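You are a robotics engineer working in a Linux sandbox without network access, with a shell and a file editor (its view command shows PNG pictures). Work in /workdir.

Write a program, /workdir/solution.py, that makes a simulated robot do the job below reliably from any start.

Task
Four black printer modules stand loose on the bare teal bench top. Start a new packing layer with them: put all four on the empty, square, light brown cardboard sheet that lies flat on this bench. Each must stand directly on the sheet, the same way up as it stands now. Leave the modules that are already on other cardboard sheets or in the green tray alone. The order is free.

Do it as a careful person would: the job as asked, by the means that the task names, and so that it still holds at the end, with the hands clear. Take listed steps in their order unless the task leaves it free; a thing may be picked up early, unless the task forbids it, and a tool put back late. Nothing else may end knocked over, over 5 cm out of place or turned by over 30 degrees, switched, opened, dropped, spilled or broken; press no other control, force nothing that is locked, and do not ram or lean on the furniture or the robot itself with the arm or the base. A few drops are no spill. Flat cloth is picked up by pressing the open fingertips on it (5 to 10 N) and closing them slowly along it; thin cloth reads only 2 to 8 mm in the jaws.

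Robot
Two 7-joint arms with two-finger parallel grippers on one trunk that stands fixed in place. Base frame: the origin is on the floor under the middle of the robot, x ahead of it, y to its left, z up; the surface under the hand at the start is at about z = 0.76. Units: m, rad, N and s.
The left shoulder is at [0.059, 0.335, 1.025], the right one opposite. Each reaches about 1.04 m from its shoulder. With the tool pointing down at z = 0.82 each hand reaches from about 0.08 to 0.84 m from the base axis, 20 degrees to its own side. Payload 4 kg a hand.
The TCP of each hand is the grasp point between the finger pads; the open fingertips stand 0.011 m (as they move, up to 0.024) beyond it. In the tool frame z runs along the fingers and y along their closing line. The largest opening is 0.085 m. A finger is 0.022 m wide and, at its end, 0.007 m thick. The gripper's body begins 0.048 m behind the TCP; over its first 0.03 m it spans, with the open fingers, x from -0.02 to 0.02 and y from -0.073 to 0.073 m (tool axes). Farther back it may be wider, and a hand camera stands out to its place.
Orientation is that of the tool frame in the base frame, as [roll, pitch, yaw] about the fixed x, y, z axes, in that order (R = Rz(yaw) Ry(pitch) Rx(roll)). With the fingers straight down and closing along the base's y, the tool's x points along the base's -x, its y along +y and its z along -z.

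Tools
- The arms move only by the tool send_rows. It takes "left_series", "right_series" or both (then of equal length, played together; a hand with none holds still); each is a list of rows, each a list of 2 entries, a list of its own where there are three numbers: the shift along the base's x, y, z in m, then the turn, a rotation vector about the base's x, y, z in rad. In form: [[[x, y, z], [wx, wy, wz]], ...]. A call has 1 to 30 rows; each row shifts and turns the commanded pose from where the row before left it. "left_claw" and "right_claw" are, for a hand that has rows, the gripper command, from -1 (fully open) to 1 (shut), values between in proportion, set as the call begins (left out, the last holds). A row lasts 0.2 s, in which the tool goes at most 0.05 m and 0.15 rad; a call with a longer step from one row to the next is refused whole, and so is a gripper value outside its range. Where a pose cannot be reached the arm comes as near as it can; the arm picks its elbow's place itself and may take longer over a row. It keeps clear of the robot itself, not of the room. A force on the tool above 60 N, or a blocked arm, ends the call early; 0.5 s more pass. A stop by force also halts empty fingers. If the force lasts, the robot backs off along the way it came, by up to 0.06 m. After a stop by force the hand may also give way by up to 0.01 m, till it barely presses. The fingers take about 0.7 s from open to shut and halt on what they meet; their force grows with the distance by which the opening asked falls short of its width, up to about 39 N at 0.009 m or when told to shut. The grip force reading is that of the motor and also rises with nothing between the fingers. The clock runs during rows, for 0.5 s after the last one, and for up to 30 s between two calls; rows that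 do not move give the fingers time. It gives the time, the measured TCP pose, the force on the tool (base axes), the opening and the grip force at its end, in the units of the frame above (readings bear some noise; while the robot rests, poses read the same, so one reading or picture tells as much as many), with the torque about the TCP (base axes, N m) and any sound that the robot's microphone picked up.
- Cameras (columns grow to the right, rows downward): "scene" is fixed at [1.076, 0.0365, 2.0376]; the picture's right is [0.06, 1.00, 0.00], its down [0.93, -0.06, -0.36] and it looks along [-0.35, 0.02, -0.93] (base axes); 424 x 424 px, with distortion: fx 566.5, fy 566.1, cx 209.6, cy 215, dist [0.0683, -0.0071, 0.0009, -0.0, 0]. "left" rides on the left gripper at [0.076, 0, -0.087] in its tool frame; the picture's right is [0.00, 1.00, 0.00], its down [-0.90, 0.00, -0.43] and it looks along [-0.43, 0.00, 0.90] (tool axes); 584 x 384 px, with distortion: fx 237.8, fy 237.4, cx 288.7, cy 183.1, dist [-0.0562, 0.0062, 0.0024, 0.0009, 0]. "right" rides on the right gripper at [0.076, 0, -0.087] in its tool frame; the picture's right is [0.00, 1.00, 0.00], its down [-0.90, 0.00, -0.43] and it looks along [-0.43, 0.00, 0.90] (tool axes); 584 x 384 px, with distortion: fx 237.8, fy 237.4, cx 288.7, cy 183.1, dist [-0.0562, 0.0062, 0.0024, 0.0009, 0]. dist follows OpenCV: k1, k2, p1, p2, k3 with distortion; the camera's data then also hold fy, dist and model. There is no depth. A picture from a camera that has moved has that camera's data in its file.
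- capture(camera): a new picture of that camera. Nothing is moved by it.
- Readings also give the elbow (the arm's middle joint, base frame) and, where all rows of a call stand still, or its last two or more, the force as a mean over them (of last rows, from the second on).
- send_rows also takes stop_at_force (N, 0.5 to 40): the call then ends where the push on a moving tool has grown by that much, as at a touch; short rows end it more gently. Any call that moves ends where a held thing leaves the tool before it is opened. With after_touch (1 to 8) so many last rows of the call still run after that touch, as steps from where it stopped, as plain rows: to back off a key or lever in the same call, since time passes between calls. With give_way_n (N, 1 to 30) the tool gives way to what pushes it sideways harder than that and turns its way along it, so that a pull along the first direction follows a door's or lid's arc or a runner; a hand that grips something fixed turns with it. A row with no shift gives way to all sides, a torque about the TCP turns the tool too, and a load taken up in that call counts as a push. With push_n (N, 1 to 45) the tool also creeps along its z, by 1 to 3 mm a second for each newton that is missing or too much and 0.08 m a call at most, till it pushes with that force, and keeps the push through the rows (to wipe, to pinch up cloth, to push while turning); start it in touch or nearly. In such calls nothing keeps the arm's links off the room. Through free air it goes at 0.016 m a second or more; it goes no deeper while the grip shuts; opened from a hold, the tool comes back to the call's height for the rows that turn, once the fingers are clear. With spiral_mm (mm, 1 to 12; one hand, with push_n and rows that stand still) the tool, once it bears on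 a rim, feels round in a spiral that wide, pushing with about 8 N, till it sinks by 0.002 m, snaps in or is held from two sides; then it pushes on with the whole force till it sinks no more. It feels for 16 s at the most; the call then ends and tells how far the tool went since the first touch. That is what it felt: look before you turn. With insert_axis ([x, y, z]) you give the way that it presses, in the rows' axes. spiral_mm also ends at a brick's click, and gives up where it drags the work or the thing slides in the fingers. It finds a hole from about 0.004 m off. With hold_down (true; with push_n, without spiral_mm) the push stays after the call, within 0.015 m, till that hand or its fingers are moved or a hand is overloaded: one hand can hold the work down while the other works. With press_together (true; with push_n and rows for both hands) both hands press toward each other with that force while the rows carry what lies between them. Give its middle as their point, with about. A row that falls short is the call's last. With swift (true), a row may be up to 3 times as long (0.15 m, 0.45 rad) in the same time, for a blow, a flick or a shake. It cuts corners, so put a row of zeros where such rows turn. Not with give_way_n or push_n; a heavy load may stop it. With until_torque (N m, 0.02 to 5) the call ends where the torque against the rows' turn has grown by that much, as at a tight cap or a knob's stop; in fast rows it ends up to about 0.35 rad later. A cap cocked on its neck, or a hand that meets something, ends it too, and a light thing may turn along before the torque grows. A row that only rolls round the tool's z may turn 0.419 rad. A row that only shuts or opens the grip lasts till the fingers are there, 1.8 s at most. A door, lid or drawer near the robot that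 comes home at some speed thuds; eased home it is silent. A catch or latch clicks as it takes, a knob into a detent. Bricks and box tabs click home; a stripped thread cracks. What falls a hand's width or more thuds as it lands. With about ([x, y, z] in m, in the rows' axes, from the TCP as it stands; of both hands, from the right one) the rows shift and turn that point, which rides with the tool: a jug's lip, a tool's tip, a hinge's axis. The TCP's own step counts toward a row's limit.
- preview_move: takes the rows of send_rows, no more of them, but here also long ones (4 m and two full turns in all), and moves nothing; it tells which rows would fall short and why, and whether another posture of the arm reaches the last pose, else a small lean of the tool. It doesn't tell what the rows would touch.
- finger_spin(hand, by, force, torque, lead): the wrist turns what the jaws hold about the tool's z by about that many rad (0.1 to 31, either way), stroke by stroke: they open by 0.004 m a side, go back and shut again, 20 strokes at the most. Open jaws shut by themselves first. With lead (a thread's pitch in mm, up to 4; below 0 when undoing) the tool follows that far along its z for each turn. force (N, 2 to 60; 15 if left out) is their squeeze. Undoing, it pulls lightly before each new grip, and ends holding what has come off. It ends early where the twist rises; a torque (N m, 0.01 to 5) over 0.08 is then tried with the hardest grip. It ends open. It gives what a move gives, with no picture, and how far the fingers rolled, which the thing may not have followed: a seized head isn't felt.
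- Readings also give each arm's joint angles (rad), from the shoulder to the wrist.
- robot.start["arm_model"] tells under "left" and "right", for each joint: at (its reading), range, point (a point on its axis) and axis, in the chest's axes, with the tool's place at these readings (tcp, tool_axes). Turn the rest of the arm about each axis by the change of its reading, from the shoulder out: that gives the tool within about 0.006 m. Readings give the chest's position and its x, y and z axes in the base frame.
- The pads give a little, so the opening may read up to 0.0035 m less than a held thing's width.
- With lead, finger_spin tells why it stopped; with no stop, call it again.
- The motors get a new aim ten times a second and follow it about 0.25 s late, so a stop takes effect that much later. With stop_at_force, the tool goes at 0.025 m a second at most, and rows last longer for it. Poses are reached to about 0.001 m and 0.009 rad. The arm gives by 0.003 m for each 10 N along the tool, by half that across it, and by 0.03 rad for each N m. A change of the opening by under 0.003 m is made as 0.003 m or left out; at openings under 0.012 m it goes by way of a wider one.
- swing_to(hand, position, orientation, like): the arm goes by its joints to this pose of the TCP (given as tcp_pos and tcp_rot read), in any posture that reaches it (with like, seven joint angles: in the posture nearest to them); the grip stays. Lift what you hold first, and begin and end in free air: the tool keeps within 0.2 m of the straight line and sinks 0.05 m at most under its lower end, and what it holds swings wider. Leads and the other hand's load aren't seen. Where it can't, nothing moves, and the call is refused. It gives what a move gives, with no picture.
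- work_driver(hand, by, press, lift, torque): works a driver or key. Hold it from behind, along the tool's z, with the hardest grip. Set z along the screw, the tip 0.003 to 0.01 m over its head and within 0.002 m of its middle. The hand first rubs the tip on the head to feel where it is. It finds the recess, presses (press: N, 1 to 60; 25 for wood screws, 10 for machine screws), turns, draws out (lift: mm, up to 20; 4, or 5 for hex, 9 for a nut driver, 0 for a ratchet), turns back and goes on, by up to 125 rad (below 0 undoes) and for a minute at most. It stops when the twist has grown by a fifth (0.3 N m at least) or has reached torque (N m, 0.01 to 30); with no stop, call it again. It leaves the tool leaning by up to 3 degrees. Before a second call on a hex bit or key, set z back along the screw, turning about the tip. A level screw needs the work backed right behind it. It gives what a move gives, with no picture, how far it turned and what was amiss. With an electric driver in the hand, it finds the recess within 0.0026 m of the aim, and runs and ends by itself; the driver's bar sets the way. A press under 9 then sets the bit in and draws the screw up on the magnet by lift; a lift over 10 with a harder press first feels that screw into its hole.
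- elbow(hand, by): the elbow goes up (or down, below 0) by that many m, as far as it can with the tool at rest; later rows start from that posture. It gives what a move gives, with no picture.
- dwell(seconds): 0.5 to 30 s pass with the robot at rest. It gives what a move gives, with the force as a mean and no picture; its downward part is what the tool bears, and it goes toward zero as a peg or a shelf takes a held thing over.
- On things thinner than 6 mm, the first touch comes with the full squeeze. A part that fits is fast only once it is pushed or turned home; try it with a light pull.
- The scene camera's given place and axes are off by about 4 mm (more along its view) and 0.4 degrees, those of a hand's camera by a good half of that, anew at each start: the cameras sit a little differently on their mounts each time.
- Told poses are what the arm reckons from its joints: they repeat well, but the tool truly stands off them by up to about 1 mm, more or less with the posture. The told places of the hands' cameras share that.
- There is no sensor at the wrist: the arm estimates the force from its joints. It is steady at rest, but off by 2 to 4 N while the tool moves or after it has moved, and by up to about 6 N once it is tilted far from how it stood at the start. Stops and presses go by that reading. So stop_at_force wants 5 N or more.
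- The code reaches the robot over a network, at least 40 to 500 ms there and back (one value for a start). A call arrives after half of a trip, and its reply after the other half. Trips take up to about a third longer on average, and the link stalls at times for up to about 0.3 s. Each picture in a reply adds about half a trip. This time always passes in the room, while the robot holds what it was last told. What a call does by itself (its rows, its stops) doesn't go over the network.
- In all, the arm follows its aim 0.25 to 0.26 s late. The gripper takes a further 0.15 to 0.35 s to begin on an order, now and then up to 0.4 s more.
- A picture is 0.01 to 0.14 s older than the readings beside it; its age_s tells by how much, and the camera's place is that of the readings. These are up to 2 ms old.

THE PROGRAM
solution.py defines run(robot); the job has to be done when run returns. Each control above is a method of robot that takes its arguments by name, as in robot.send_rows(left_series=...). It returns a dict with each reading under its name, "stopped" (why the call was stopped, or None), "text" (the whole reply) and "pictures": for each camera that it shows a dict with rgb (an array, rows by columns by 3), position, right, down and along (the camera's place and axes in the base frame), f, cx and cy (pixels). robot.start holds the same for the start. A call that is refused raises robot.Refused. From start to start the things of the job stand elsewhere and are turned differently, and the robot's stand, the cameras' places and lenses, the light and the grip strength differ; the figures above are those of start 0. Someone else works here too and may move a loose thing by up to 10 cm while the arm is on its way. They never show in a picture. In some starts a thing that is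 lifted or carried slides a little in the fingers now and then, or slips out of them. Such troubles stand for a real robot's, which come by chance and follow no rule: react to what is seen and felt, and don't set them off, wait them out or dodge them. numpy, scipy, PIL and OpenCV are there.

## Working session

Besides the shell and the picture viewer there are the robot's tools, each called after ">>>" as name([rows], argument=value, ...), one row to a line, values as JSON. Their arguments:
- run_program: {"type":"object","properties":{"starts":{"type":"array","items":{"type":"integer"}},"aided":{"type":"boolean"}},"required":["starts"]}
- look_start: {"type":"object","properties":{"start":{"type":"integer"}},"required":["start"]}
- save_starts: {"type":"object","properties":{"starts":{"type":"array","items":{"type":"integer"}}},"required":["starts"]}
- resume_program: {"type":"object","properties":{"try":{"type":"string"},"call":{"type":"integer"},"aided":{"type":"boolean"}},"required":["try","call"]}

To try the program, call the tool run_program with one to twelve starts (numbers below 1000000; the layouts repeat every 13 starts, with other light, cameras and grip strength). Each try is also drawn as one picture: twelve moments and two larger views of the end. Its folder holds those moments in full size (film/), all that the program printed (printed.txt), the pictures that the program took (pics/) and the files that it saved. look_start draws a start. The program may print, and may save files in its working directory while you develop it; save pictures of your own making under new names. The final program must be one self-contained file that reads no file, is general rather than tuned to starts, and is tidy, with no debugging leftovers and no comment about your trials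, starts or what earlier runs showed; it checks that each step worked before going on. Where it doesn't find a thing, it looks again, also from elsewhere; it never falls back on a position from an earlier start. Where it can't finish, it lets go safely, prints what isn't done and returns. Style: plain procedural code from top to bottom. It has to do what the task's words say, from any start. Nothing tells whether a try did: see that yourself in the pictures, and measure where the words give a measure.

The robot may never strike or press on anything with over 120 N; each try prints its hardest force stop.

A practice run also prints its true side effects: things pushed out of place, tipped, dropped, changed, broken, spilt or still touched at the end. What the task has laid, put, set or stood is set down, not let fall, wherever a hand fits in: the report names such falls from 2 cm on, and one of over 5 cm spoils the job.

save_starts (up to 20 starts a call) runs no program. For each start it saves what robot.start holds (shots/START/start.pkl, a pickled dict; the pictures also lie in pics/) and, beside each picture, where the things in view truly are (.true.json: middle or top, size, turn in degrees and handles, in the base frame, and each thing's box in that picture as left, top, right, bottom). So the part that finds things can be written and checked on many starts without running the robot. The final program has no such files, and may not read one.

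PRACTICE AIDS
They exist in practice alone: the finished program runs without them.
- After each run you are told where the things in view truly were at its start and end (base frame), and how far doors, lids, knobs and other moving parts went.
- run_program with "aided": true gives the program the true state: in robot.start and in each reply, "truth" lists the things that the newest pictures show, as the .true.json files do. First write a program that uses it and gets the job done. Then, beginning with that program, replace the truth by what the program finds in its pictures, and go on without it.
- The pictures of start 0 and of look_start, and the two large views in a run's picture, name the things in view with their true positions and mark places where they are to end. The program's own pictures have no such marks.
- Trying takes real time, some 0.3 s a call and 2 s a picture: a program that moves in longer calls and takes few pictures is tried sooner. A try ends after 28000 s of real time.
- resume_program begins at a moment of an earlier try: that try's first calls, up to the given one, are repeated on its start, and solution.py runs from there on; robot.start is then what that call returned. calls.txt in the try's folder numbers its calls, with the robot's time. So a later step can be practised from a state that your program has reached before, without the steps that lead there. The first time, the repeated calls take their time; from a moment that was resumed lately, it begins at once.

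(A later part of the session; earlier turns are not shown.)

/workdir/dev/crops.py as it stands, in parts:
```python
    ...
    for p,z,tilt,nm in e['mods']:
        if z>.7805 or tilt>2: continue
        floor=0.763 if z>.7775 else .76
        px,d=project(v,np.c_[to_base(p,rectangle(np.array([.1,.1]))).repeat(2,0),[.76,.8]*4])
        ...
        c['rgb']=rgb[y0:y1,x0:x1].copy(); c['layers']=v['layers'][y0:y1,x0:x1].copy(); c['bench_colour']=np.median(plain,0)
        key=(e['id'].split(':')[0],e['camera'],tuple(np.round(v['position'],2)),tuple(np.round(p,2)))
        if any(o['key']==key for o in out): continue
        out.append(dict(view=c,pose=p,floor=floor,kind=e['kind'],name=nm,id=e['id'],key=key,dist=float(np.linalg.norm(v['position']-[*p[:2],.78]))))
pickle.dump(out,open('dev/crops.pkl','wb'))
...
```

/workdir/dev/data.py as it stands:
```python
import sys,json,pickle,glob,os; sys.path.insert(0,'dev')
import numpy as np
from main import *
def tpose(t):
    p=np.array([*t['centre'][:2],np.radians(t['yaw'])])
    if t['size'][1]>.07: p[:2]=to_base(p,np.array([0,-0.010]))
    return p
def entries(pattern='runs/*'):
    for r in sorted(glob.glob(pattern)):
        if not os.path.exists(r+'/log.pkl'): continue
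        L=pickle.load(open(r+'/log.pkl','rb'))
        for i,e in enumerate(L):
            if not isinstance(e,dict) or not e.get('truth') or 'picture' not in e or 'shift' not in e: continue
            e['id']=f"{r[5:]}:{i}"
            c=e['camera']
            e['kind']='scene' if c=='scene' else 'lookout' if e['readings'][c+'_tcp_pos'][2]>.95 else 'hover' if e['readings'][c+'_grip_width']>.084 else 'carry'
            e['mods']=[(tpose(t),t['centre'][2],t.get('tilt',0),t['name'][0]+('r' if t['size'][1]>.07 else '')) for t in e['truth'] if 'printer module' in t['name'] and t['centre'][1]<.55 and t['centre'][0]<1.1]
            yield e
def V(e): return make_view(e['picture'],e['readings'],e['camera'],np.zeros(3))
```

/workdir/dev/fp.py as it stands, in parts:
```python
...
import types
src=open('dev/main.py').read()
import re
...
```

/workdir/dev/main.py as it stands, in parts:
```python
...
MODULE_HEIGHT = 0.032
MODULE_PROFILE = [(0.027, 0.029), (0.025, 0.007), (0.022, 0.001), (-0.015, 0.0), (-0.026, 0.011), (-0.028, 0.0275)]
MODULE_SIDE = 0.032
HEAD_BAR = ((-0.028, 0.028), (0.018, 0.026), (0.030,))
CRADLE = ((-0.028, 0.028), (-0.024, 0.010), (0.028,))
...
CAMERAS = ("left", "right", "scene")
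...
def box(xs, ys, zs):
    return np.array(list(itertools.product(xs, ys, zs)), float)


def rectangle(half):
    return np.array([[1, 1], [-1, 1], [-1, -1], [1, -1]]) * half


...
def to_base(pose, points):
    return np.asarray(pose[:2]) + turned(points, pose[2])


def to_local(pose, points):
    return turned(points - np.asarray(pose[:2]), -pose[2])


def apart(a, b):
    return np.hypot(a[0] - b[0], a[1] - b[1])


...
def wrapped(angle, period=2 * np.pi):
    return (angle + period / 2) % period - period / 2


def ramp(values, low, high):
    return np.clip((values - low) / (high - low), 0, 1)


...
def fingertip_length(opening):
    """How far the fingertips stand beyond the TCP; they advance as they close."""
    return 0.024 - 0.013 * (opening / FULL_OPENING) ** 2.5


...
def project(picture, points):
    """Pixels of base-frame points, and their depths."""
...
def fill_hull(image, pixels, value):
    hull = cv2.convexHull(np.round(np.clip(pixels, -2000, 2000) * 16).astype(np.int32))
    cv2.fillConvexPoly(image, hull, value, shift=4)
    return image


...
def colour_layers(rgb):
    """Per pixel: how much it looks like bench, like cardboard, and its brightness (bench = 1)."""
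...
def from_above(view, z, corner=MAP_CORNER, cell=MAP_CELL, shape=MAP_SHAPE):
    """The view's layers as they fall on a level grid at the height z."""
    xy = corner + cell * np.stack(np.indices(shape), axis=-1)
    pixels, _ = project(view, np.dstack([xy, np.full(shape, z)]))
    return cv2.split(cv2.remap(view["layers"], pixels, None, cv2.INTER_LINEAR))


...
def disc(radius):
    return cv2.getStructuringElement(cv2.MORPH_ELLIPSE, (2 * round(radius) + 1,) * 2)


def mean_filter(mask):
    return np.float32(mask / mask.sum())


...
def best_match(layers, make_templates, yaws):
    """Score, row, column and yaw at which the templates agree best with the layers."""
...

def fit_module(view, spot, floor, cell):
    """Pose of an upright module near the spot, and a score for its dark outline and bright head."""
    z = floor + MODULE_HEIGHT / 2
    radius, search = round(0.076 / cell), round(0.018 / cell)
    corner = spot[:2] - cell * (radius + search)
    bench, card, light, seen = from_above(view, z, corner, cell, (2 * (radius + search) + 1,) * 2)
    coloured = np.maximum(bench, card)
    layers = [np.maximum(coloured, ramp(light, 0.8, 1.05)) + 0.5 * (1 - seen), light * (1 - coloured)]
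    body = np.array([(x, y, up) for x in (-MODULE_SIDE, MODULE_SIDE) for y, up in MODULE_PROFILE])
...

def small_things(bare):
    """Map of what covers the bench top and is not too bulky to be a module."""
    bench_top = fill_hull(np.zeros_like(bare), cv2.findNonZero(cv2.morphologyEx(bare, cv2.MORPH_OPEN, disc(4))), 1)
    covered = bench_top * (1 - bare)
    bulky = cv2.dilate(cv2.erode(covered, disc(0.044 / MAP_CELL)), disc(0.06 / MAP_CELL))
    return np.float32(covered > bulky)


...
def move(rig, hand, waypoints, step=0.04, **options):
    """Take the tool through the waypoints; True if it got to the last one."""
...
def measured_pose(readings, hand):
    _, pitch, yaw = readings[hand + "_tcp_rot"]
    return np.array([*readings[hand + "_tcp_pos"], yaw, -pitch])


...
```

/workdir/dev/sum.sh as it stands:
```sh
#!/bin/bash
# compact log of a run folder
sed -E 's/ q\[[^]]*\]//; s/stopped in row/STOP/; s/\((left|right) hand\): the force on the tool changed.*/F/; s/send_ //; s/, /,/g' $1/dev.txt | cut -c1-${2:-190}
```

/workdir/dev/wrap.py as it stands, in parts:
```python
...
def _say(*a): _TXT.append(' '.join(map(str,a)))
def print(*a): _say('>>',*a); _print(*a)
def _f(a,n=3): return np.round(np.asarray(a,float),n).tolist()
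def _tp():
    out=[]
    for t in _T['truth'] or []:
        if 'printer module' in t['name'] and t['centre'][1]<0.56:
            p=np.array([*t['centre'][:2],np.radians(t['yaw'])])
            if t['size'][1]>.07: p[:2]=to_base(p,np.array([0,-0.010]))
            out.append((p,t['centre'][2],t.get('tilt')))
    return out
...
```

View /workdir/dev/o.png

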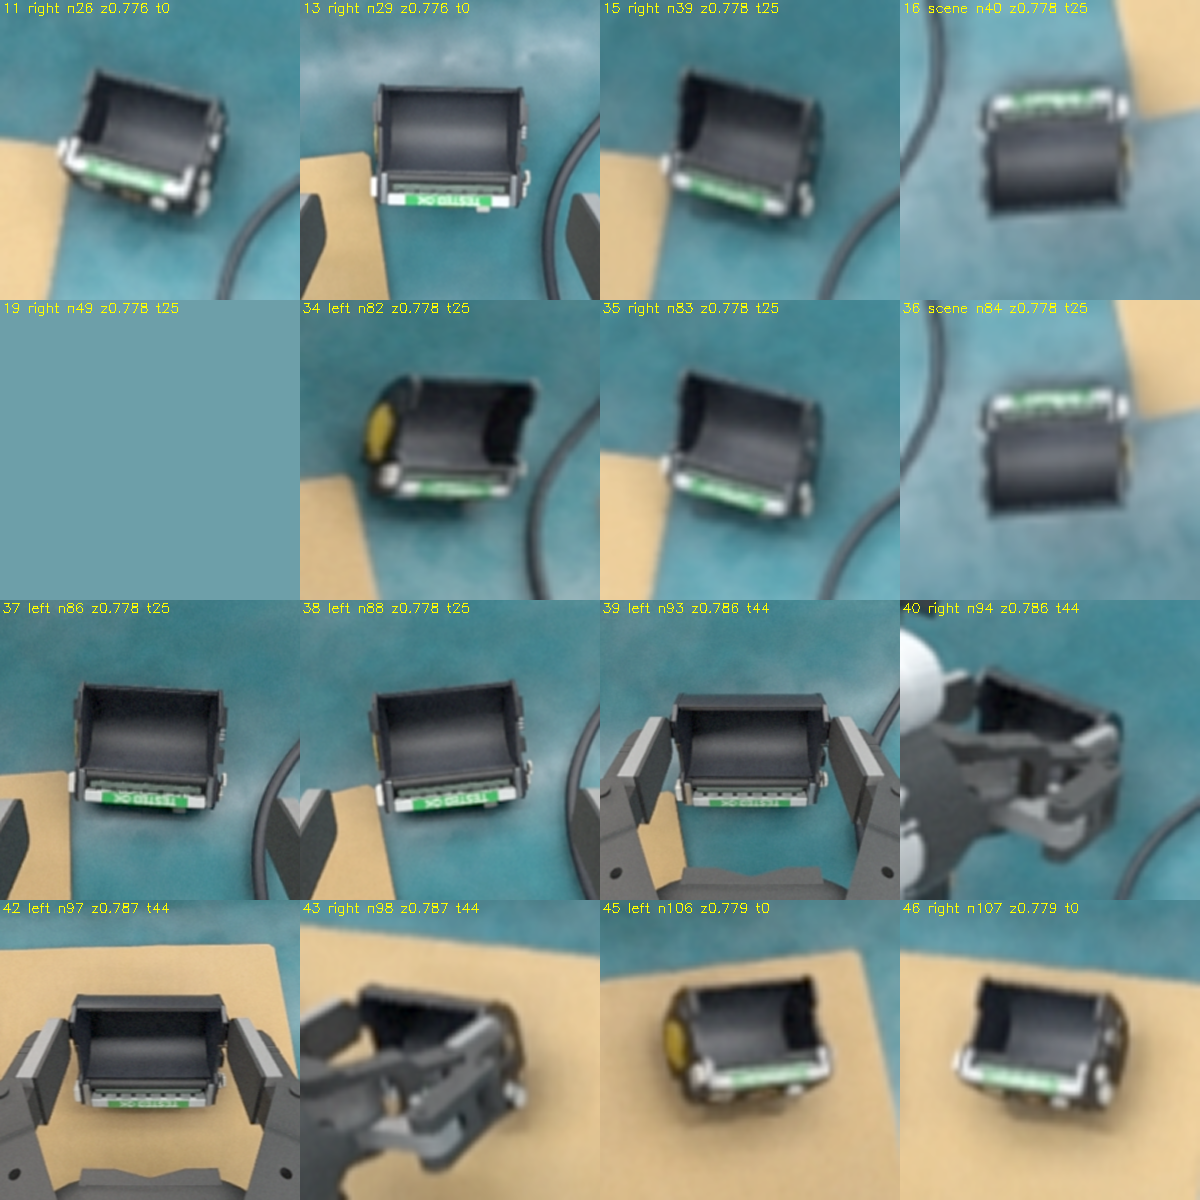

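```bash
cd /workdir; python3 - <<'E'
s=open('dev/main.py').read()
a=s.index('def fit_module('); b=s.index('def small_things')
s=s[:a]+'''def fit_module(view, spot, floor, tilt, cell):
    """Pose of a module with this tilt near the spot, and a score for its dark outline and bright head."""
    z = floor + MODULE_HEIGHT / 2
    radius, search = round(0.076 / cell), round(0.018 / cell)
    corner = spot[:2] - cell * (radius + search)
    bench, card, light, seen = from_above(view, z, corner, cell, (2 * (radius + search) + 1,) * 2)
    coloured = np.maximum(bench, card)
    layers = [np.maximum(coloured, ramp(light, 0.8, 1.05)) + 0.5 * (1 - seen), light * (1 - coloured)]
    body = np.array([(x, y, up) for x in (-MODULE_SIDE, MODULE_SIDE) for y, up in MODULE_PROFILE])
    camera = view["position"]
    band = disc(0.006 / cell)

    def mask(points, yaw):
        turn = Rotation.from_euler("xz", [-tilt, yaw])
        points = [*spot[:2], z + 0.005 * tilt] + turn.apply(points - [0, 0, MODULE_HEIGHT / 2])
        xy = camera[:2] + (points[:, :2] - camera[:2]) * (camera[2] - z) / (camera[2] - points[:, 2:])
        pixels = np.clip((xy - spot[:2]) / cell + radius, 2, 2 * radius - 2)
        return fill_hull(np.zeros((2 * radius + 1,) * 2, np.uint8), pixels[:, ::-1], 1)

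    def templates(yaw):
        shape, bar = mask(body, yaw), mask(box(*HEAD_BAR), yaw)
        around = cv2.dilate(shape, band) - shape
        rim = (shape - cv2.erode(shape, band)) * (1 - cv2.dilate(bar, band))
        return [mean_filter(around) - mean_filter(rim),
                0.5 * (mean_filter(bar) - mean_filter(mask(box(*CRADLE), yaw)))]

    yaw = best_match(layers, templates, np.radians(np.arange(0, 360, 10)))[3]
    _, row, column, yaw = best_match(layers, templates, yaw + np.radians(np.arange(-7, 8)))
    window = np.s_[row:row + 2 * radius + 1, column:column + 2 * radius + 1]
    outline, head = ((layer[window] * template).sum() for layer, template in zip(layers, templates(yaw)))
    in_view = (seen[window] * mean_filter(mask(body, yaw))).sum()
    pose = np.append(corner + cell * (np.array([row, column]) + radius), [wrapped(yaw), tilt])
    return pose, min(outline + head, 5 * head) * (in_view > 0.95)


'''+s[b:]
open('dev/m2.py','w').write(s)
c=open('dev/crops.py').read()
c=c.replace("if z>.7805 or tilt>2: continue","if z>.783 or 2<tilt<22 or tilt>28: continue").replace("floor=0.763 if z>.7775 else .76","floor=0.763 if z-.002*(tilt>20)>.7775 else .76").replace("kind=e['kind'],","kind=e['kind'],tilt=tilt,").replace("tuple(np.round(p,2)))","tuple(np.round(p,2)),tilt>20)")
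open('dev/crops.py','w').write(c)
E
python3 dev/crops.py; cat > dev/ev2.py <<'E'
import sys,pickle,importlib; sys.path.insert(0,'dev')
import numpy as np
from multiprocessing import Pool
M=importlib.import_module(sys.argv[1]); M.cv2.setNumThreads(1)
C=pickle.load(open('dev/crops.pkl','rb'))
def one(i):
    c=C[i]; cell=.001 if c['kind']=='hover' and c['dist']<.25 else .002; sp=c['pose'][:2]+np.random.RandomState(i).uniform(-.007,.007,2); o=[]
    for t in (0,np.radians(25)):
        p,s=M.fit_module(c['view'],sp,c['floor'],t,cell)
        o.append((*(M.to_local(c['pose'],p[:2])*1000),np.degrees(M.wrapped(p[2]-c['pose'][2])),s))
    return o
with Pool(2) as P: R=np.array(P.map(one,range(len(C))))
np.save('dev/R2.npy',R)
K=np.array([c['kind']+('N' if c['dist']<.25 else '' if c['dist']<.6 or c['kind']=='scene' else 'F')+('-tilted' if c['tilt']>20 else '') for c in C])
for k in sorted(set(K)):
    r=R[K==k]; j=int('tilt' in k); q=r[:,j]; ok=abs(q[:,2])<20
    print(f"{k:16s} n{len(r):3d} flips {(~ok).sum()} mean",q[ok,:3].mean(0).round(1),'sd',q[ok,:3].std(0).round(1),'score',np.percentile(q[:,3],[0,50]).round(2),'up-tilt',np.percentile(r[:,0,3]-r[:,1,3],[0,10,50,90,100]).round(2))
E
time python3 dev/ev2.py m2
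```

```text
Counter({'lookout': 248, 'scene': 121, 'hover': 70, 'carry': 8})
carry            n  3 flips 0 mean [ 0.7 -2.2  0.7] sd [1.9 1.  1.2] score [0.93 0.99] up-tilt [0.17 0.17 0.18 0.19 0.19]
carryN           n  5 flips 0 mean [-0.9  1.2  0.6] sd [0.6 2.1 1.2] score [0.   0.88] up-tilt [-0.85 -0.51  0.43  0.75  0.88]
hover            n  1 flips 0 mean [ 4.3 -1.3 -1. ] sd [0. 0. 0.] score [0.9 0.9] up-tilt [0.13 0.13 0.13 0.13 0.13]
hoverN           n 67 flips 0 mean [-0.5 -0.2 -0.1] sd [1.8 1.4 0.9] score [0.88 1.09] up-tilt [-0.06 -0.01  0.02  0.14  1.56]
hoverN-tilted    n  2 flips 0 mean [ 0.4 -1.7  0. ] sd [0.8 0.2 0. ] score [0.98 0.99] up-tilt [-0.19 -0.19 -0.19 -0.19 -0.19]
lookout          n160 flips 1 mean [ 0.1  0.2 -0.4] sd [2.2 2.2 2.3] score [0.58 0.95] up-tilt [-0.45 -0.07  0.09  0.36  1.81]
lookout-tilted   n  1 flips 0 mean [ 1.2 -0.   1. ] sd [0. 0. 0.] score [0.94 0.94] up-tilt [-0.11 -0.11 -0.11 -0.11 -0.11]
lookoutF         n 86 flips 0 mean [ 0.9  0.4 -1.5] sd [2.6 3.1 2.2] score [0.66 0.94] up-tilt [-0.28  0.04  0.17  0.44  1.02]
lookoutF-tilted  n  1 flips 0 mean [ 4.  -2.6  1. ] sd [0. 0. 0.] score [0.84 0.84] up-tilt [-0.13 -0.13 -0.13 -0.13 -0.13]
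scene            n120 flips 0 mean [ 1.   1.  -0.3] sd [4.5 4.1 2.2] score [0.24 0.94] up-tilt [-0.23 -0.04  0.05  0.15  1.62]
scene-tilted     n  1 flips 0 mean [ 1.  -0.5  0. ] sd [0. 0. 0.] score [0.77 0.77] up-tilt [0.03 0.03 0.03 0.03 0.03]
real	0m35.999s
user	1m10.416s
sys	0m0.342s
```

```bash
cd /workdir; cat > dev/tiltexp.py <<'E'

# ---- experiment: release tilted
_gf=grips_for
def grips_for(*a):
    o=_gf(*a); across=[x for x in o if x[1]['width']>.065]
    return sorted([(c+(0 if g['width']>.065 else 3),g) for c,g in o],key=lambda x:x[0])
_sd=set_down; _ANG=[25,22,30,18,25,35,25,25]
def set_down(rig,hand,grip):
    if grip['width']>.065:
        nose_far=np.sin(grip['module'][2])<0   # head points along heading
        a=np.radians(_ANG[len(_LOG)%8]); p=rig['pose'][hand].copy()
        want=p[4]-a if nose_far else p[4]+a; kind='NOSE'
        if want>.87: want=p[4]-a*1.3; kind='REAR'
        q=p.copy(); q[4]=want; q[2]+=0.005
        ok=move(rig,hand,[q],0.03)
        _say('  TILTED',kind,round(np.degrees(abs(want-p[4]))),ok,_f(p[:2]))
    _sd(rig,hand,grip)
_sv=survey
def survey(rig):
    w=_sv(rig); _say('  TRUE',[(_f(p[:2],2),z,t) for p,z,t in _tp()]); return w
E
cat dev/main.py dev/wrap.py dev/tiltexp.py > solution.py; python3 -c "import solution"
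```

```text
(no output)
```

>>> run_program(starts=[1,8,11,10], aided=true)

```text
start 1: the program ran to its end; ended at 181 s after 117 calls; force stops 0; side effects: card far was pushed out of place; picture: runs/008_start1/film.png
truly, at the start (base frame, m): printer module middle [0.567, -0.4, 0.776], turned 52.0 degrees; square cardboard sheet middle [0.671, 0.052, 0.761], turned 92.0 degrees; printer module middle [0.882, 0.278, 0.776], turned -51.0 degrees; printer module middle [0.876, 0.037, 0.776], turned 109.0 degrees; tested printer module middle [0.886, -0.125, 0.776], turned 93.0 degrees; screw jar lid middle [0.53, 0.35, 0.814], turned -90.0 degrees; screw jar middle [0.53, 0.35, 0.789], turned -90.0 degrees; spare screw tray middle [0.7, 0.35, 0.767], turned -90.0 degrees; cardboard offcut middle [0.73, -0.362, 0.761], turned -91.0 degrees; screwdriver cord middle [0.807, -0.388, 0.766]
truly, at the end (base frame, m): printer module middle [0.422, -0.141, 0.781], turned 141.0 degrees; square cardboard sheet middle [0.402, -0.056, 0.761], turned 141.0 degrees; printer module middle [0.304, -0.069, 0.779], turned -40.0 degrees; printer module middle [0.474, 0.101, 0.776], turned 108.0 degrees; tested printer module middle [0.487, -0.06, 0.781], turned 142.0 degrees; screw jar lid middle [0.53, 0.35, 0.814], turned -90.0 degrees; screw jar middle [0.53, 0.35, 0.789], turned -90.0 degrees; spare screw tray middle [0.7, 0.35, 0.767], turned -90.0 degrees; cardboard offcut middle [0.73, -0.362, 0.761], turned -91.0 degrees; screwdriver cord middle [0.807, -0.388, 0.766]
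truly, parts that move: supply switch turns from -11 (shut) to 11 (open) degrees: 11 at the start, 11 to 11 on the way, 11 at the end; screwdriver speed dial turns from -50 (shut) to 50 (open) degrees: 50 at the start, 50 to 50 on the way, 50 at the end; start lever turns from 0 (shut) to 5 (open) degrees: -0 at the start, -0 to -0 on the way, -0 at the end; screwdriver bit turns from 0 (shut) to 360 (open) degrees: 0 at the start, 0 to 0 on the way, 0 at the end; direction switch slides from 0 (shut) to 8 (open) mm: -0 at the start, -0 to -0 on the way, -0 at the end
Looking again: the module did not get to its slot.
Not done: the square cardboard sheet was not found.

start 8: the program ran to its end; ended at 187 s after 100 calls; force stops 0; side effects: none; picture: runs/008_start8/film.png
truly, at the start (base frame, m): printer module middle [0.446, -0.314, 0.776], turned -10.0 degrees; square cardboard sheet middle [0.679, 0.047, 0.761], turned 4.0 degrees; printer module middle [0.826, 0.358, 0.776], turned -115.0 degrees; printer module middle [0.906, 0.22, 0.776], turned -102.0 degrees; tested printer module middle [0.871, -0.083, 0.776], turned 123.0 degrees; screw jar lid middle [0.53, 0.35, 0.814], turned -90.0 degrees; screw jar middle [0.53, 0.35, 0.789], turned -90.0 degrees; spare screw tray middle [0.7, 0.35, 0.767], turned -90.0 degrees; cardboard offcut middle [0.73, -0.362, 0.761], turned -91.0 degrees; screwdriver cord middle [0.807, -0.388, 0.766]
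truly, at the end (base frame, m): printer module middle [0.613, -0.022, 0.781], turned -86.0 degrees; square cardboard sheet middle [0.679, 0.047, 0.761], turned 4.0 degrees; printer module middle [0.601, 0.105, 0.781], turned -86.0 degrees; printer module middle [0.74, 0.112, 0.779], turned -85.0 degrees; tested printer module middle [0.74, -0.015, 0.779], turned 94.0 degrees; screw jar lid middle [0.53, 0.35, 0.814], turned -90.0 degrees; screw jar middle [0.53, 0.35, 0.789], turned -90.0 degrees; spare screw tray middle [0.7, 0.35, 0.767], turned -90.0 degrees; cardboard offcut middle [0.73, -0.362, 0.761], turned -91.0 degrees; screwdriver cord middle [0.807, -0.388, 0.766]
truly, parts that move: start lever turns from 0 (shut) to 5 (open) degrees: -0 at the start, -0 to -0 on the way, -0 at the end; screwdriver bit turns from 0 (shut) to 360 (open) degrees: 0 at the start, 0 to 0 on the way, 0 at the end; supply switch turns from -11 (shut) to 11 (open) degrees: 11 at the start, 11 to 11 on the way, 11 at the end
Done: all four modules stand on the sheet.

start 11: the program ran to its end; ended at 170 s after 95 calls; force stops 0; side effects: none; picture: runs/008_start11/film.png
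truly, at the start (base frame, m): printer module middle [0.584, -0.152, 0.776], turned 63.0 degrees; square cardboard sheet middle [0.676, 0.121, 0.761], turned 92.0 degrees; printer module middle [0.873, 0.433, 0.776], turned 106.0 degrees; printer module middle [0.903, 0.155, 0.776], turned -88.0 degrees; tested printer module middle [0.92, -0.088, 0.776], turned -170.0 degrees; screw jar lid middle [0.53, 0.4, 0.814], turned -90.0 degrees; screw jar middle [0.53, 0.4, 0.789], turned -90.0 degrees; spare screw tray middle [0.7, 0.4, 0.767], turned -90.0 degrees
truly, at the end (base frame, m): printer module middle [0.62, 0.051, 0.781], turned 93.0 degrees; square cardboard sheet middle [0.676, 0.121, 0.761], turned 92.0 degrees; printer module middle [0.601, 0.186, 0.779], turned 93.0 degrees; printer module middle [0.735, 0.191, 0.779], turned -88.0 degrees; tested printer module middle [0.739, 0.055, 0.779], turned -176.0 degrees; screw jar lid middle [0.53, 0.4, 0.814], turned -90.0 degrees; screw jar middle [0.53, 0.4, 0.789], turned -90.0 degrees; spare screw tray middle [0.7, 0.4, 0.767], turned -90.0 degrees; cardboard offcut middle [0.73, -0.312, 0.761], turned -91.0 degrees; screwdriver cord middle [0.807, -0.338, 0.766]; supply switch middle [0.767, -0.558, 0.819], turned to 11.0 degrees (shut -11.0, open 11.0)
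truly, parts that move: supply switch turns from -11 (shut) to 11 (open) degrees: 11 at the start, 11 to 11 on the way, 11 at the end; start lever turns from 0 (shut) to 5 (open) degrees: -0 at the start, -0 to -0 on the way, -0 at the end; screwdriver bit turns from 0 (shut) to 360 (open) degrees: 0 at the start, 0 to 0 on the way, 0 at the end; direction switch slides from 0 (shut) to 8 (open) mm: -0 at the start, -0 to -0 on the way, -0 at the end
Done: all four modules stand on the sheet.

start 10: the program ran to its end; ended at 157 s after 94 calls; force stops 0; side effects: none; picture: runs/008_start10/film.png
truly, at the start (base frame, m): printer module middle [0.572, -0.277, 0.776], turned -1.0 degrees; square cardboard sheet middle [0.654, 0.123, 0.761], turned -123.0 degrees; printer module middle [0.902, 0.215, 0.776], turned -153.0 degrees; printer module middle [0.877, 0.115, 0.776], turned -80.0 degrees; tested printer module middle [0.898, -0.035, 0.776], turned -95.0 degrees; screw jar lid middle [0.53, 0.4, 0.814], turned -90.0 degrees; screw jar middle [0.53, 0.4, 0.789], turned -90.0 degrees; spare screw tray middle [0.7, 0.4, 0.767], turned -90.0 degrees; cardboard offcut middle [0.73, -0.312, 0.761], turned -91.0 degrees
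truly, at the end (base frame, m): printer module middle [0.558, 0.088, 0.779], turned -34.0 degrees; square cardboard sheet middle [0.654, 0.123, 0.761], turned -123.0 degrees; printer module middle [0.745, 0.15, 0.779], turned -122.0 degrees; printer module middle [0.633, 0.221, 0.779], turned -122.0 degrees; tested printer module middle [0.668, 0.036, 0.781], turned -123.0 degrees; screw jar lid middle [0.53, 0.4, 0.814], turned -90.0 degrees; screw jar middle [0.53, 0.4, 0.789], turned -90.0 degrees; spare screw tray middle [0.7, 0.4, 0.767], turned -90.0 degrees; cardboard offcut middle [0.73, -0.312, 0.761], turned -91.0 degrees; screwdriver cord middle [0.807, -0.338, 0.766]; supply switch middle [0.767, -0.558, 0.819], turned to 11.0 degrees (shut -11.0, open 11.0)
truly, parts that move: supply switch turns from -11 (shut) to 11 (open) degrees: 11 at the start, 11 to 11 on the way, 11 at the end; screwdriver speed dial turns from -50 (shut) to 50 (open) degrees: 50 at the start, 50 to 50 on the way, 50 at the end; start lever turns from 0 (shut) to 5 (open) degrees: -0 at the start, -0 to -0 on the way, -0 at the end; direction switch slides from 0 (shut) to 8 (open) mm: -0 at the start, -0 to -0 on the way, -0 at the end; screwdriver bit turns from 0 (shut) to 360 (open) degrees: 0 at the start, 0 to 0 on the way, 0 at the end
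Done: all four modules stand on the sheet.
```

```bash
cd /workdir; for d in runs/008_*; do echo == $d; grep TILTED $d/dev.txt | tr '\n' '|'; echo; grep TRUE $d/dev.txt | tail -1; done
```

```text
== runs/008_start1
  TILTED NOSE 30 True [0.614, -0.018]|  TILTED REAR 32 True [0.739, -0.014]|  TILTED NOSE 25 True [0.609, 0.118]|  TILTED REAR 23 True [0.489, 0.105]|
  TRUE [([0.42, -0.14], 0.781, 25), ([0.3, -0.07], 0.779, 0), ([0.48, 0.1], 0.776, 0), ([0.49, -0.06], 0.781, 25)]
== runs/008_start10
  TILTED NOSE 30 False [0.568, 0.103]|  TILTED NOSE 25 True [0.629, 0.222]|  TILTED NOSE 25 True [0.673, 0.033]|
  TRUE [([0.56, 0.09], 0.779, 0), ([0.74, 0.15], 0.779, 0), ([0.62, 0.23], 0.779, 0), ([0.67, 0.04], 0.781, 25)]
== runs/008_start11
  TILTED REAR 39 True [0.613, 0.186]|  TILTED NOSE 25 True [0.738, 0.19]|  TILTED NOSE 25 True [0.618, 0.05]|
  TRUE [([0.62, 0.05], 0.781, 25), ([0.6, 0.19], 0.779, 0), ([0.73, 0.19], 0.779, 0), ([0.74, 0.06], 0.779, 0)]
== runs/008_start8
  TILTED NOSE 30 True [0.61, 0.106]|  TILTED NOSE 35 False [0.746, 0.111]|  TILTED REAR 32 False [0.754, -0.014]|  TILTED NOSE 22 True [0.618, -0.023]|
  TRUE [([0.61, -0.02], 0.781, 25), ([0.6, 0.1], 0.781, 25), ([0.73, 0.11], 0.779, 0), ([0.74, -0.02], 0.779, 0)]
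```

```bash
cd /workdir; dev/sum.sh runs/008_start1 200 | grep -v TRUE | tail -42 | head -34
```

```text
  #69 119.6 l n4 [0.598,0.117,0.994,0.031,0.173] F[-0.8,0.3,-0.7] w0.0848
  #70 122.5 swing l n0 [0.58,0.3,1.12,-0.145,0.498] F[-0.3,0.4,0.1] w0.0848
WORLD [0.674,0.052,1.606] [[0.6,0.118,-1.553],[0.886,0.04,1.902],[0.616,-0.016,1.641],[0.72,-0.012,1.606]] 0.8s
PICK right [0.886,0.04,1.902] {'pose': [0.886,0.04,0.785,0.332,0.785],'height': 0.025,'width': 0.071,'opening': 0.085,'module': [0.0,0.0,1.571]} 0.1s
  #74 127.7 r n15 [0.846,0.027,0.827,0.325,0.785] F[-2.3,2.4,0.8] w0.0853
  FIT [0.885,0.04,1.937] 1.05 err [-0.1,0.5] 2deg z0.776 t0
  #76 128.7 r n1 [0.846,0.025,0.827,0.358,0.785] F[-1.7,0.8,1.4] w0.0853
  #77 131.6 r n12 [0.885,0.041,0.785,0.358,0.784] F[-2.2,1.9,0.9] w0.0853
  #78 133.3 r n1 [0.885,0.041,0.786,0.358,0.785] F[-1.6,2.4,1.5] w0.0713
  #79 134.8 r n5 [0.885,0.04,0.819,0.358,0.783] F[-0.6,1.4,-0.3] w0.0708
  HELD [([0.887,0.041,1.92],0.789,29)]
WORLD [0.674,0.052,1.606] [[0.598,0.116,-1.571],[0.72,-0.016,1.606],[0.616,-0.02,1.606]] 0.4s
  ROUTE 0.26 [[0.885,0.04,0.785,0.367,0.785],[0.81,0.113,0.786,0.367,0.785],[0.734,0.122,0.788,0.035,0.785]] 0.034
  #83 138.8 r n13 [0.734,0.124,0.82,0.033,0.787] F[-1.6,2.2,0.5] w0.0713
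  HELD [([0.739,0.123,1.588],0.786,32)]
WORLD [0.57,0.06,1.885] [[0.598,0.116,-1.571],[0.616,-0.02,1.606]] 0.4s
  ROUTE 5.51 [[0.734,0.122,0.788,0.035,0.785],[0.563,0.242,0.788,0.035,0.785],[0.489,0.105,0.788,0.314,0.785]] 0.034
  #87 144.1 r n20 [0.489,0.107,0.82,0.302,0.782] F[2.1,4.9,2.6] w0.0713
  HELD [([0.494,0.109,1.868],0.786,31)]
WORLD None [[0.598,0.116,-1.571],[0.616,-0.02,1.606]] 0.1s
  #91 146.1 r n5 [0.49,0.106,0.824,0.305,0.377] F[-0.1,0.8,0.7] w0.0713
  TILTED REAR 23 True [0.489,0.105]
  #92 149.3 r n22 [0.491,0.106,0.806,0.304,0.376] F[-1.2,-0.3,-0.9] w0.0713 STOP 13 F
  #93 151.1 r n13 [0.49,0.106,0.804,0.305,0.379] F[-0.1,1.6,-1.3] w0.0713 STOP 6 F
  #94 152.3 r n1 [0.49,0.106,0.804,0.314,0.378] F[0.1,1.4,-0.8] w0.0848
  #95 153.6 r n4 [0.469,0.098,0.859,0.314,0.378] F[-1.8,-0.9,-0.9] w0.0848
  #96 154.9 r n4 [0.468,0.099,0.99,0.314,0.378] F[-0.5,0.7,0.2] w0.0848
>> Looking again: the module did not get to its slot.
  #97 158.3 swing r n0 [0.58,-0.301,1.12,0.149,0.501] F[-0.8,0.2,-0.5] w0.0848
WORLD None [] 0.1s
  #101 161.4 swing l n0 [0.5,0.26,1.1,0.002,-0.002] F[0.7,-0.3,-0.9] w0.0848
  #102 163.8 swing r n0 [0.5,-0.26,1.1,0.003,-0.0] F[-0.2,0.8,0.1] w0.0848
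WORLD None [] 0.1s
  #106 167.7 swing l n0 [0.72,0.17,1.02,0.003,0.597] F[-0.6,0.0,0.0] w0.0848
```

View /workdir/runs/008_start1/film.png

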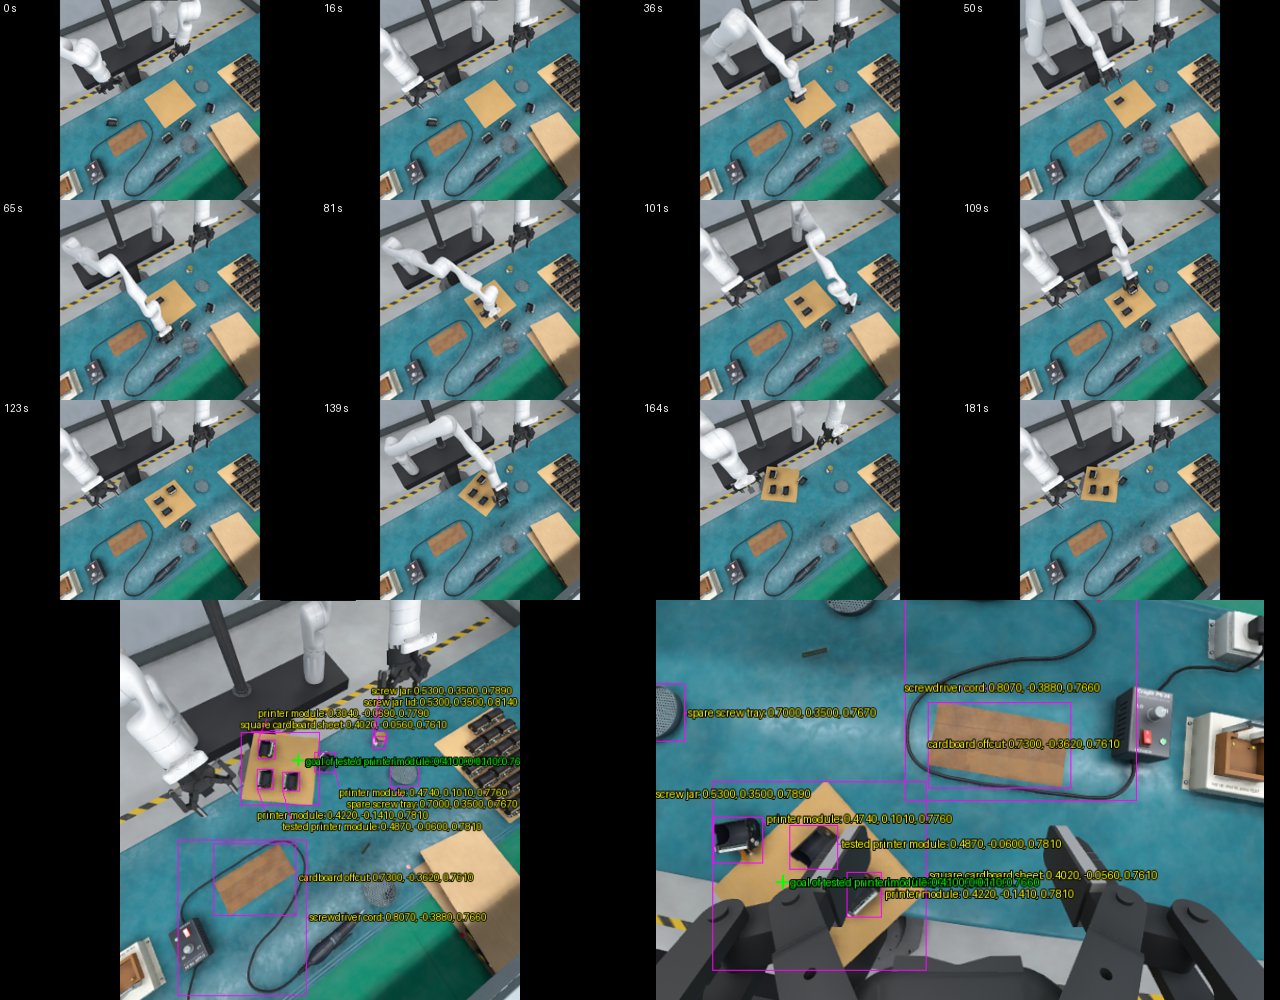

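```bash
cd /workdir; cat > dev/held.py <<'E'
from data import *
out=[]
for e in entries():
    c=e['camera']
    if e['kind']!='carry': continue
    tp=measured_pose(e['readings'],c); w=e['readings'][c+'_grip_width']
    m=min(e['mods'],key=lambda m:apart(m[0],tp)) if e['mods'] else None
    if m is None or apart(m[0],tp)>.04: continue
    h=0.006+fingertip_length(.071 if w>.065 else .057)*np.cos(tp[4])+.011*np.sin(tp[4])
    out.append(dict(id=e['id'],picture=e['picture'],readings=e['readings'],camera=c,tool=tp,w=w,pose=m[0],z=m[1],tilt=m[2],floor=tp[2]-h,drop=tp[2]-h+.016-m[1]))
pickle.dump(out,open('dev/held.pkl','wb')); print(len(out))
out.sort(key=lambda o:-(abs(o['drop'])+o['tilt']*.0005))
ims=[]
for o in out[:22]+out[40::len(out)//10][:8]:
    v=o['picture']; im=np.uint8(255*(v['rgb']/255)**.7)[...,::-1].copy()
    yaw=o['tool'][3]+np.round(wrapped(o['pose'][2]-o['tool'][3])/(np.pi/2))*np.pi/2
    B=np.array([(x,y,z) for x in(-.032,.032) for y,z in MODULE_PROFILE]); P=np.c_[to_base([*o['tool'][:2],yaw],B[:,:2]),B[:,2]+o['floor']]
    px,_=project(v,P); cv2.polylines(im,[cv2.convexHull(np.int32(px))],True,(0,0,255))
    im=cv2.resize(im[90:350,160:420],(200,200),interpolation=cv2.INTER_AREA)
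    cv2.putText(im,f"{o['id'][1:3]}{o['id'][9:]} d{o['drop']*1000:.0f} t{o['tilt']} L{np.degrees(o['tool'][4]):.0f}",(2,12),0,.45,(0,255,255)); ims.append(im)
ims+=[0*ims[0]]*(-len(ims)%6)
cv2.imwrite('dev/o.png',np.vstack([np.hstack(ims[k:k+6]) for k in range(0,len(ims),6)]))
E
python3 dev/held.py
```

```text
149
```

View /workdir/dev/o.png

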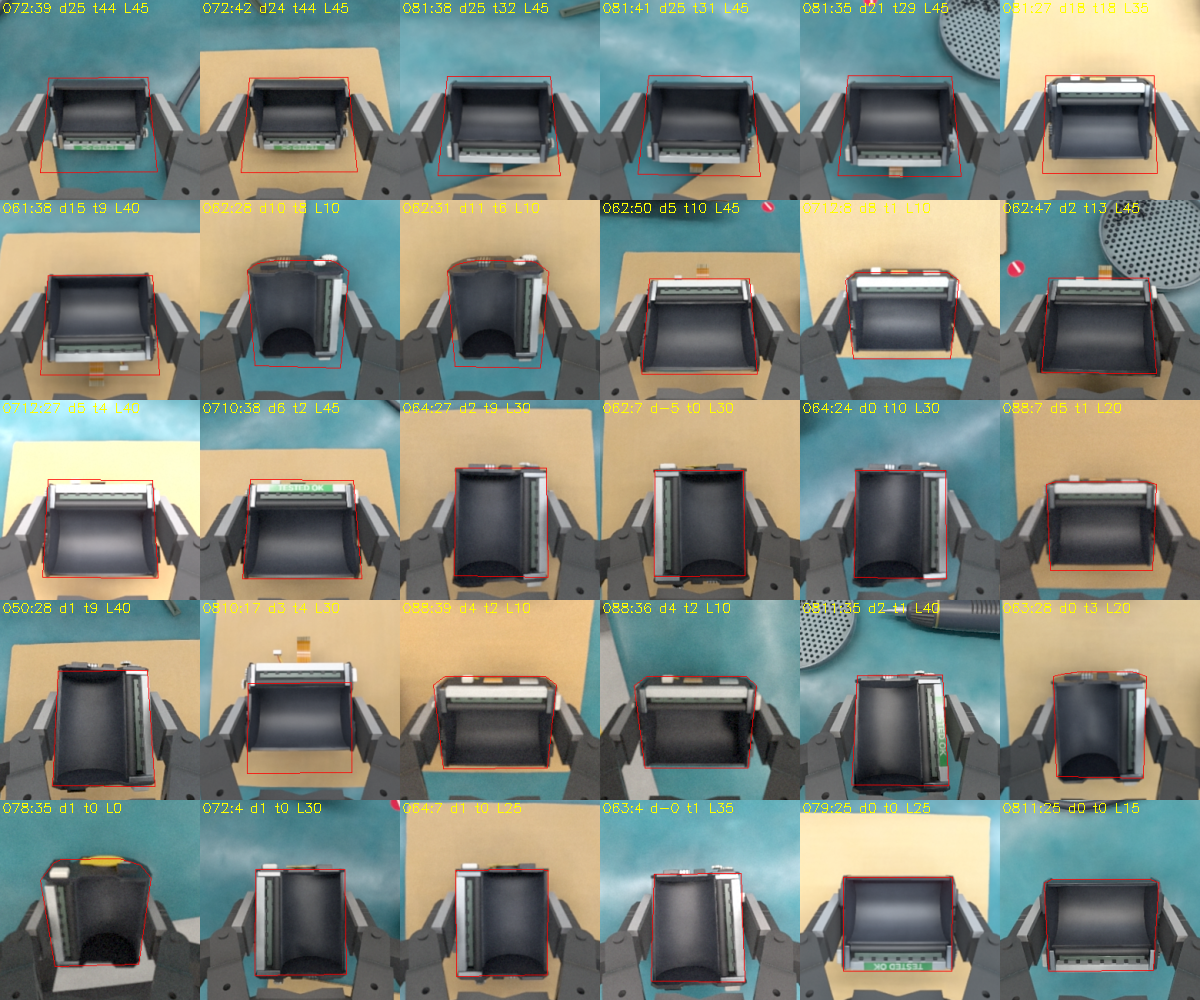

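```bash
cd /workdir; cat > dev/held2.py <<'E'
from data import *
H=pickle.load(open('dev/held.pkl','rb')); R=[]; prev=None
for o in H:
    v=o['picture']; b,c,l=colour_layers(v['rgb']); g=np.maximum(b,c)
    loc=to_local(o['tool'][[0,1,3]],o['pose'][:2]); near=min((0,.007,.014),key=lambda n:abs(loc[0]-n)) if o['tilt']<5 else 0
    yaw=o['tool'][3]+np.round(wrapped(o['pose'][2]-o['tool'][3])/(np.pi/2))*np.pi/2
    B=np.array([(x,y,z) for x in(-.032,.032) for y,z in MODULE_PROFILE]); P=np.c_[to_base([*to_base(o['tool'][[0,1,3]],np.array([near,0])),yaw],B[:,:2]),B[:,2]+o['floor']]
    m=fill_hull(np.zeros(g.shape,np.uint8),project(v,P)[0],1)
    R.append((o['drop']*1000+30*np.sin(np.radians(o['tilt'])),(g*m).sum()/m.sum(),o['id'],round(o['drop']*1000),o['tilt'],round(loc[0]*1000)))
R.sort(key=lambda r:-r[1])
for r in R[:22]: print(f"hang {r[0]:.0f} ground {r[1]:.3f}",r[2:])
print([(round(r[0]),round(r[1],2)) for r in R[22:] if r[0]>7])
E
python3 dev/held2.py
```

```text
hang 45 ground 0.346 ('007_start2:42', 24, 44, 9)
hang 46 ground 0.324 ('007_start2:39', 25, 44, 9)
hang 41 ground 0.254 ('008_start1:38', 25, 32, 5)
hang 27 ground 0.233 ('008_start1:27', 18, 18, 1)
hang 40 ground 0.231 ('008_start1:41', 25, 31, 5)
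hang 36 ground 0.188 ('008_start1:35', 21, 29, 3)
hang 19 ground 0.173 ('006_start1:38', 15, 9, 3)
hang 14 ground 0.156 ('006_start2:31', 11, 6, -1)
hang 14 ground 0.151 ('006_start2:28', 10, 8, -1)
hang 9 ground 0.098 ('007_start12:8', 8, 1, -1)
hang 5 ground 0.078 ('008_start8:7', 5, 1, 0)
hang 7 ground 0.077 ('007_start10:38', 6, 2, -1)
hang 5 ground 0.075 ('008_start8:39', 4, 2, -3)
hang 1 ground 0.071 ('007_start8:38', 1, 0, 0)
hang 8 ground 0.070 ('007_start12:27', 5, 4, -2)
hang -0 ground 0.068 ('006_start5:18', 0, 0, -1)
hang 2 ground 0.063 ('006_start3:28', 0, 3, -3)
hang 10 ground 0.063 ('006_start2:50', 5, 10, -1)
hang 1 ground 0.053 ('006_start2:37', 1, 0, -3)
hang 5 ground 0.052 ('008_start8:36', 4, 2, -3)
hang 0 ground 0.049 ('006_start2:40', 0, 1, -3)
hang 2 ground 0.049 ('006_start6:24', 1, 1, 0)
[(8, np.float64(0.01))]
```

```bash
cd /workdir; cat > dev/crops.py <<'E'
# cache crops round each true module, grouped by look
from data import *
out=[]; keys=set(); E_=list(entries()); i=0
while i<len(E_):
  n=3 if [e['camera'] for e in E_[i:i+3]]==list(CAMERAS) else 1
  G=E_[i:i+n]; i+=n
  if any(e['kind']=='carry' for e in G): continue
  mods={tuple(np.round(m[0],3)):m for e in G for m in e['mods']}.values(); vs=None
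  for p,z,tilt,nm in mods:
    if z>.783 or 2<tilt<22 or tilt>28: continue
    if tilt>20 and nm[-1]=='r': p=p.copy(); p[:2]=to_base(p,np.array([0,.001]))
    key=(G[0]['id'].split(':')[0],n,tuple(np.round(G[0]['picture']['position'],2)),tuple(np.round(p,2)),tilt>20)
    if key in keys: continue
    keys.add(key); floor=0.763 if z-.002*(tilt>20)>.7775 else .76; views=[]
    vs=vs or [V(e) for e in G]
    for e,v in zip(G,vs):
        px,d=project(v,np.c_[to_base(p,rectangle(np.array([.1,.1]))).repeat(2,0),[.76,.8]*4])
        if d.min()<.02: continue
        H,W=v['rgb'].shape[:2]
        x0,y0=np.clip(px.min(0).astype(int)-2,0,[W,H]); x1,y1=np.clip(px.max(0).astype(int)+3,0,[W,H])
        if x1-x0<10 or y1-y0<10: continue
        if from_above(v,.78,p[:2]-.04,.004,(21,21))[3].mean()<.9: continue
        c={k:x for k,x in v.items() if k not in('rgb','layers')}; c['cx']-=x0; c['cy']-=y0
        c['rgb']=v['rgb'][y0:y1,x0:x1].copy(); c['layers']=v['layers'][y0:y1,x0:x1].copy(); c['kind']=e['kind']; c['range']=float(np.linalg.norm(v['position']-[*p[:2],.78]))
        views.append(c)
    if views and (n==3 or views[0]['range']<.25) and not G[0]['id'].startswith('005'): out.append(dict(views=views,pose=p,floor=floor,tilt=tilt,name=nm,id=G[0]['id'],hover=n==1))
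pickle.dump(out,open('dev/crops.pkl','wb'))
import collections; print(collections.Counter((o['hover'],o['tilt']>20,len(o['views'])) for o in out))
E
python3 dev/crops.py; python3 - <<'E'
import sys,pickle; sys.path.insert(0,'dev')
from main import *
C=[c for c in pickle.load(open('dev/crops.pkl','rb')) if c['tilt']>20]
ims=[]
for c in C:
  for v in c['views']:
    g=(np.stack(np.indices((150,150)),-1)-74.5)*.0008
    xy=to_base(c['pose'],np.dstack([g[...,1],-g[...,0]]))
    px,_=project(v,np.dstack([xy,np.full((150,150),c['floor']+.016)]))
    im=cv2.remap(v['rgb'],px,None,cv2.INTER_CUBIC)[...,::-1].copy()
    for P,col in ((np.array([(x,y,z) for x in(-.032,.032) for y,z in MODULE_PROFILE]),(0,0,255)),(box(*HEAD_BAR),(255,0,255))):
        P=Rotation.from_euler('x',-.436).apply(P-[0,0,.016])+[0,0,.002]; cam=np.append(to_local(c['pose'],v['position'][:2]),v['position'][2]-c['floor']-.016)
        q=cam[:2]+(P[:,:2]-cam[:2])*cam[2]/(cam[2]-P[:,2:]); cv2.polylines(im,[cv2.convexHull(np.int32(q*[1,-1]/.0008+75))],True,col)
    cv2.putText(im,f"{c['id'][2:]} {v['kind'][:2]}",(2,11),0,.4,(255,255,255)); ims.append(im)
ims+=[0*ims[0]]*(-len(ims)%8)
cv2.imwrite('dev/o.png',np.vstack([np.hstack(ims[k:k+8]) for k in range(0,len(ims),8)]))
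E
```

```text
Counter({(False, False, 3): 122, (True, False, 1): 83, (False, False, 2): 29, (False, False, 1): 17, (False, True, 3): 9, (False, True, 1): 3, (True, True, 1): 2, (False, True, 2): 1})
```

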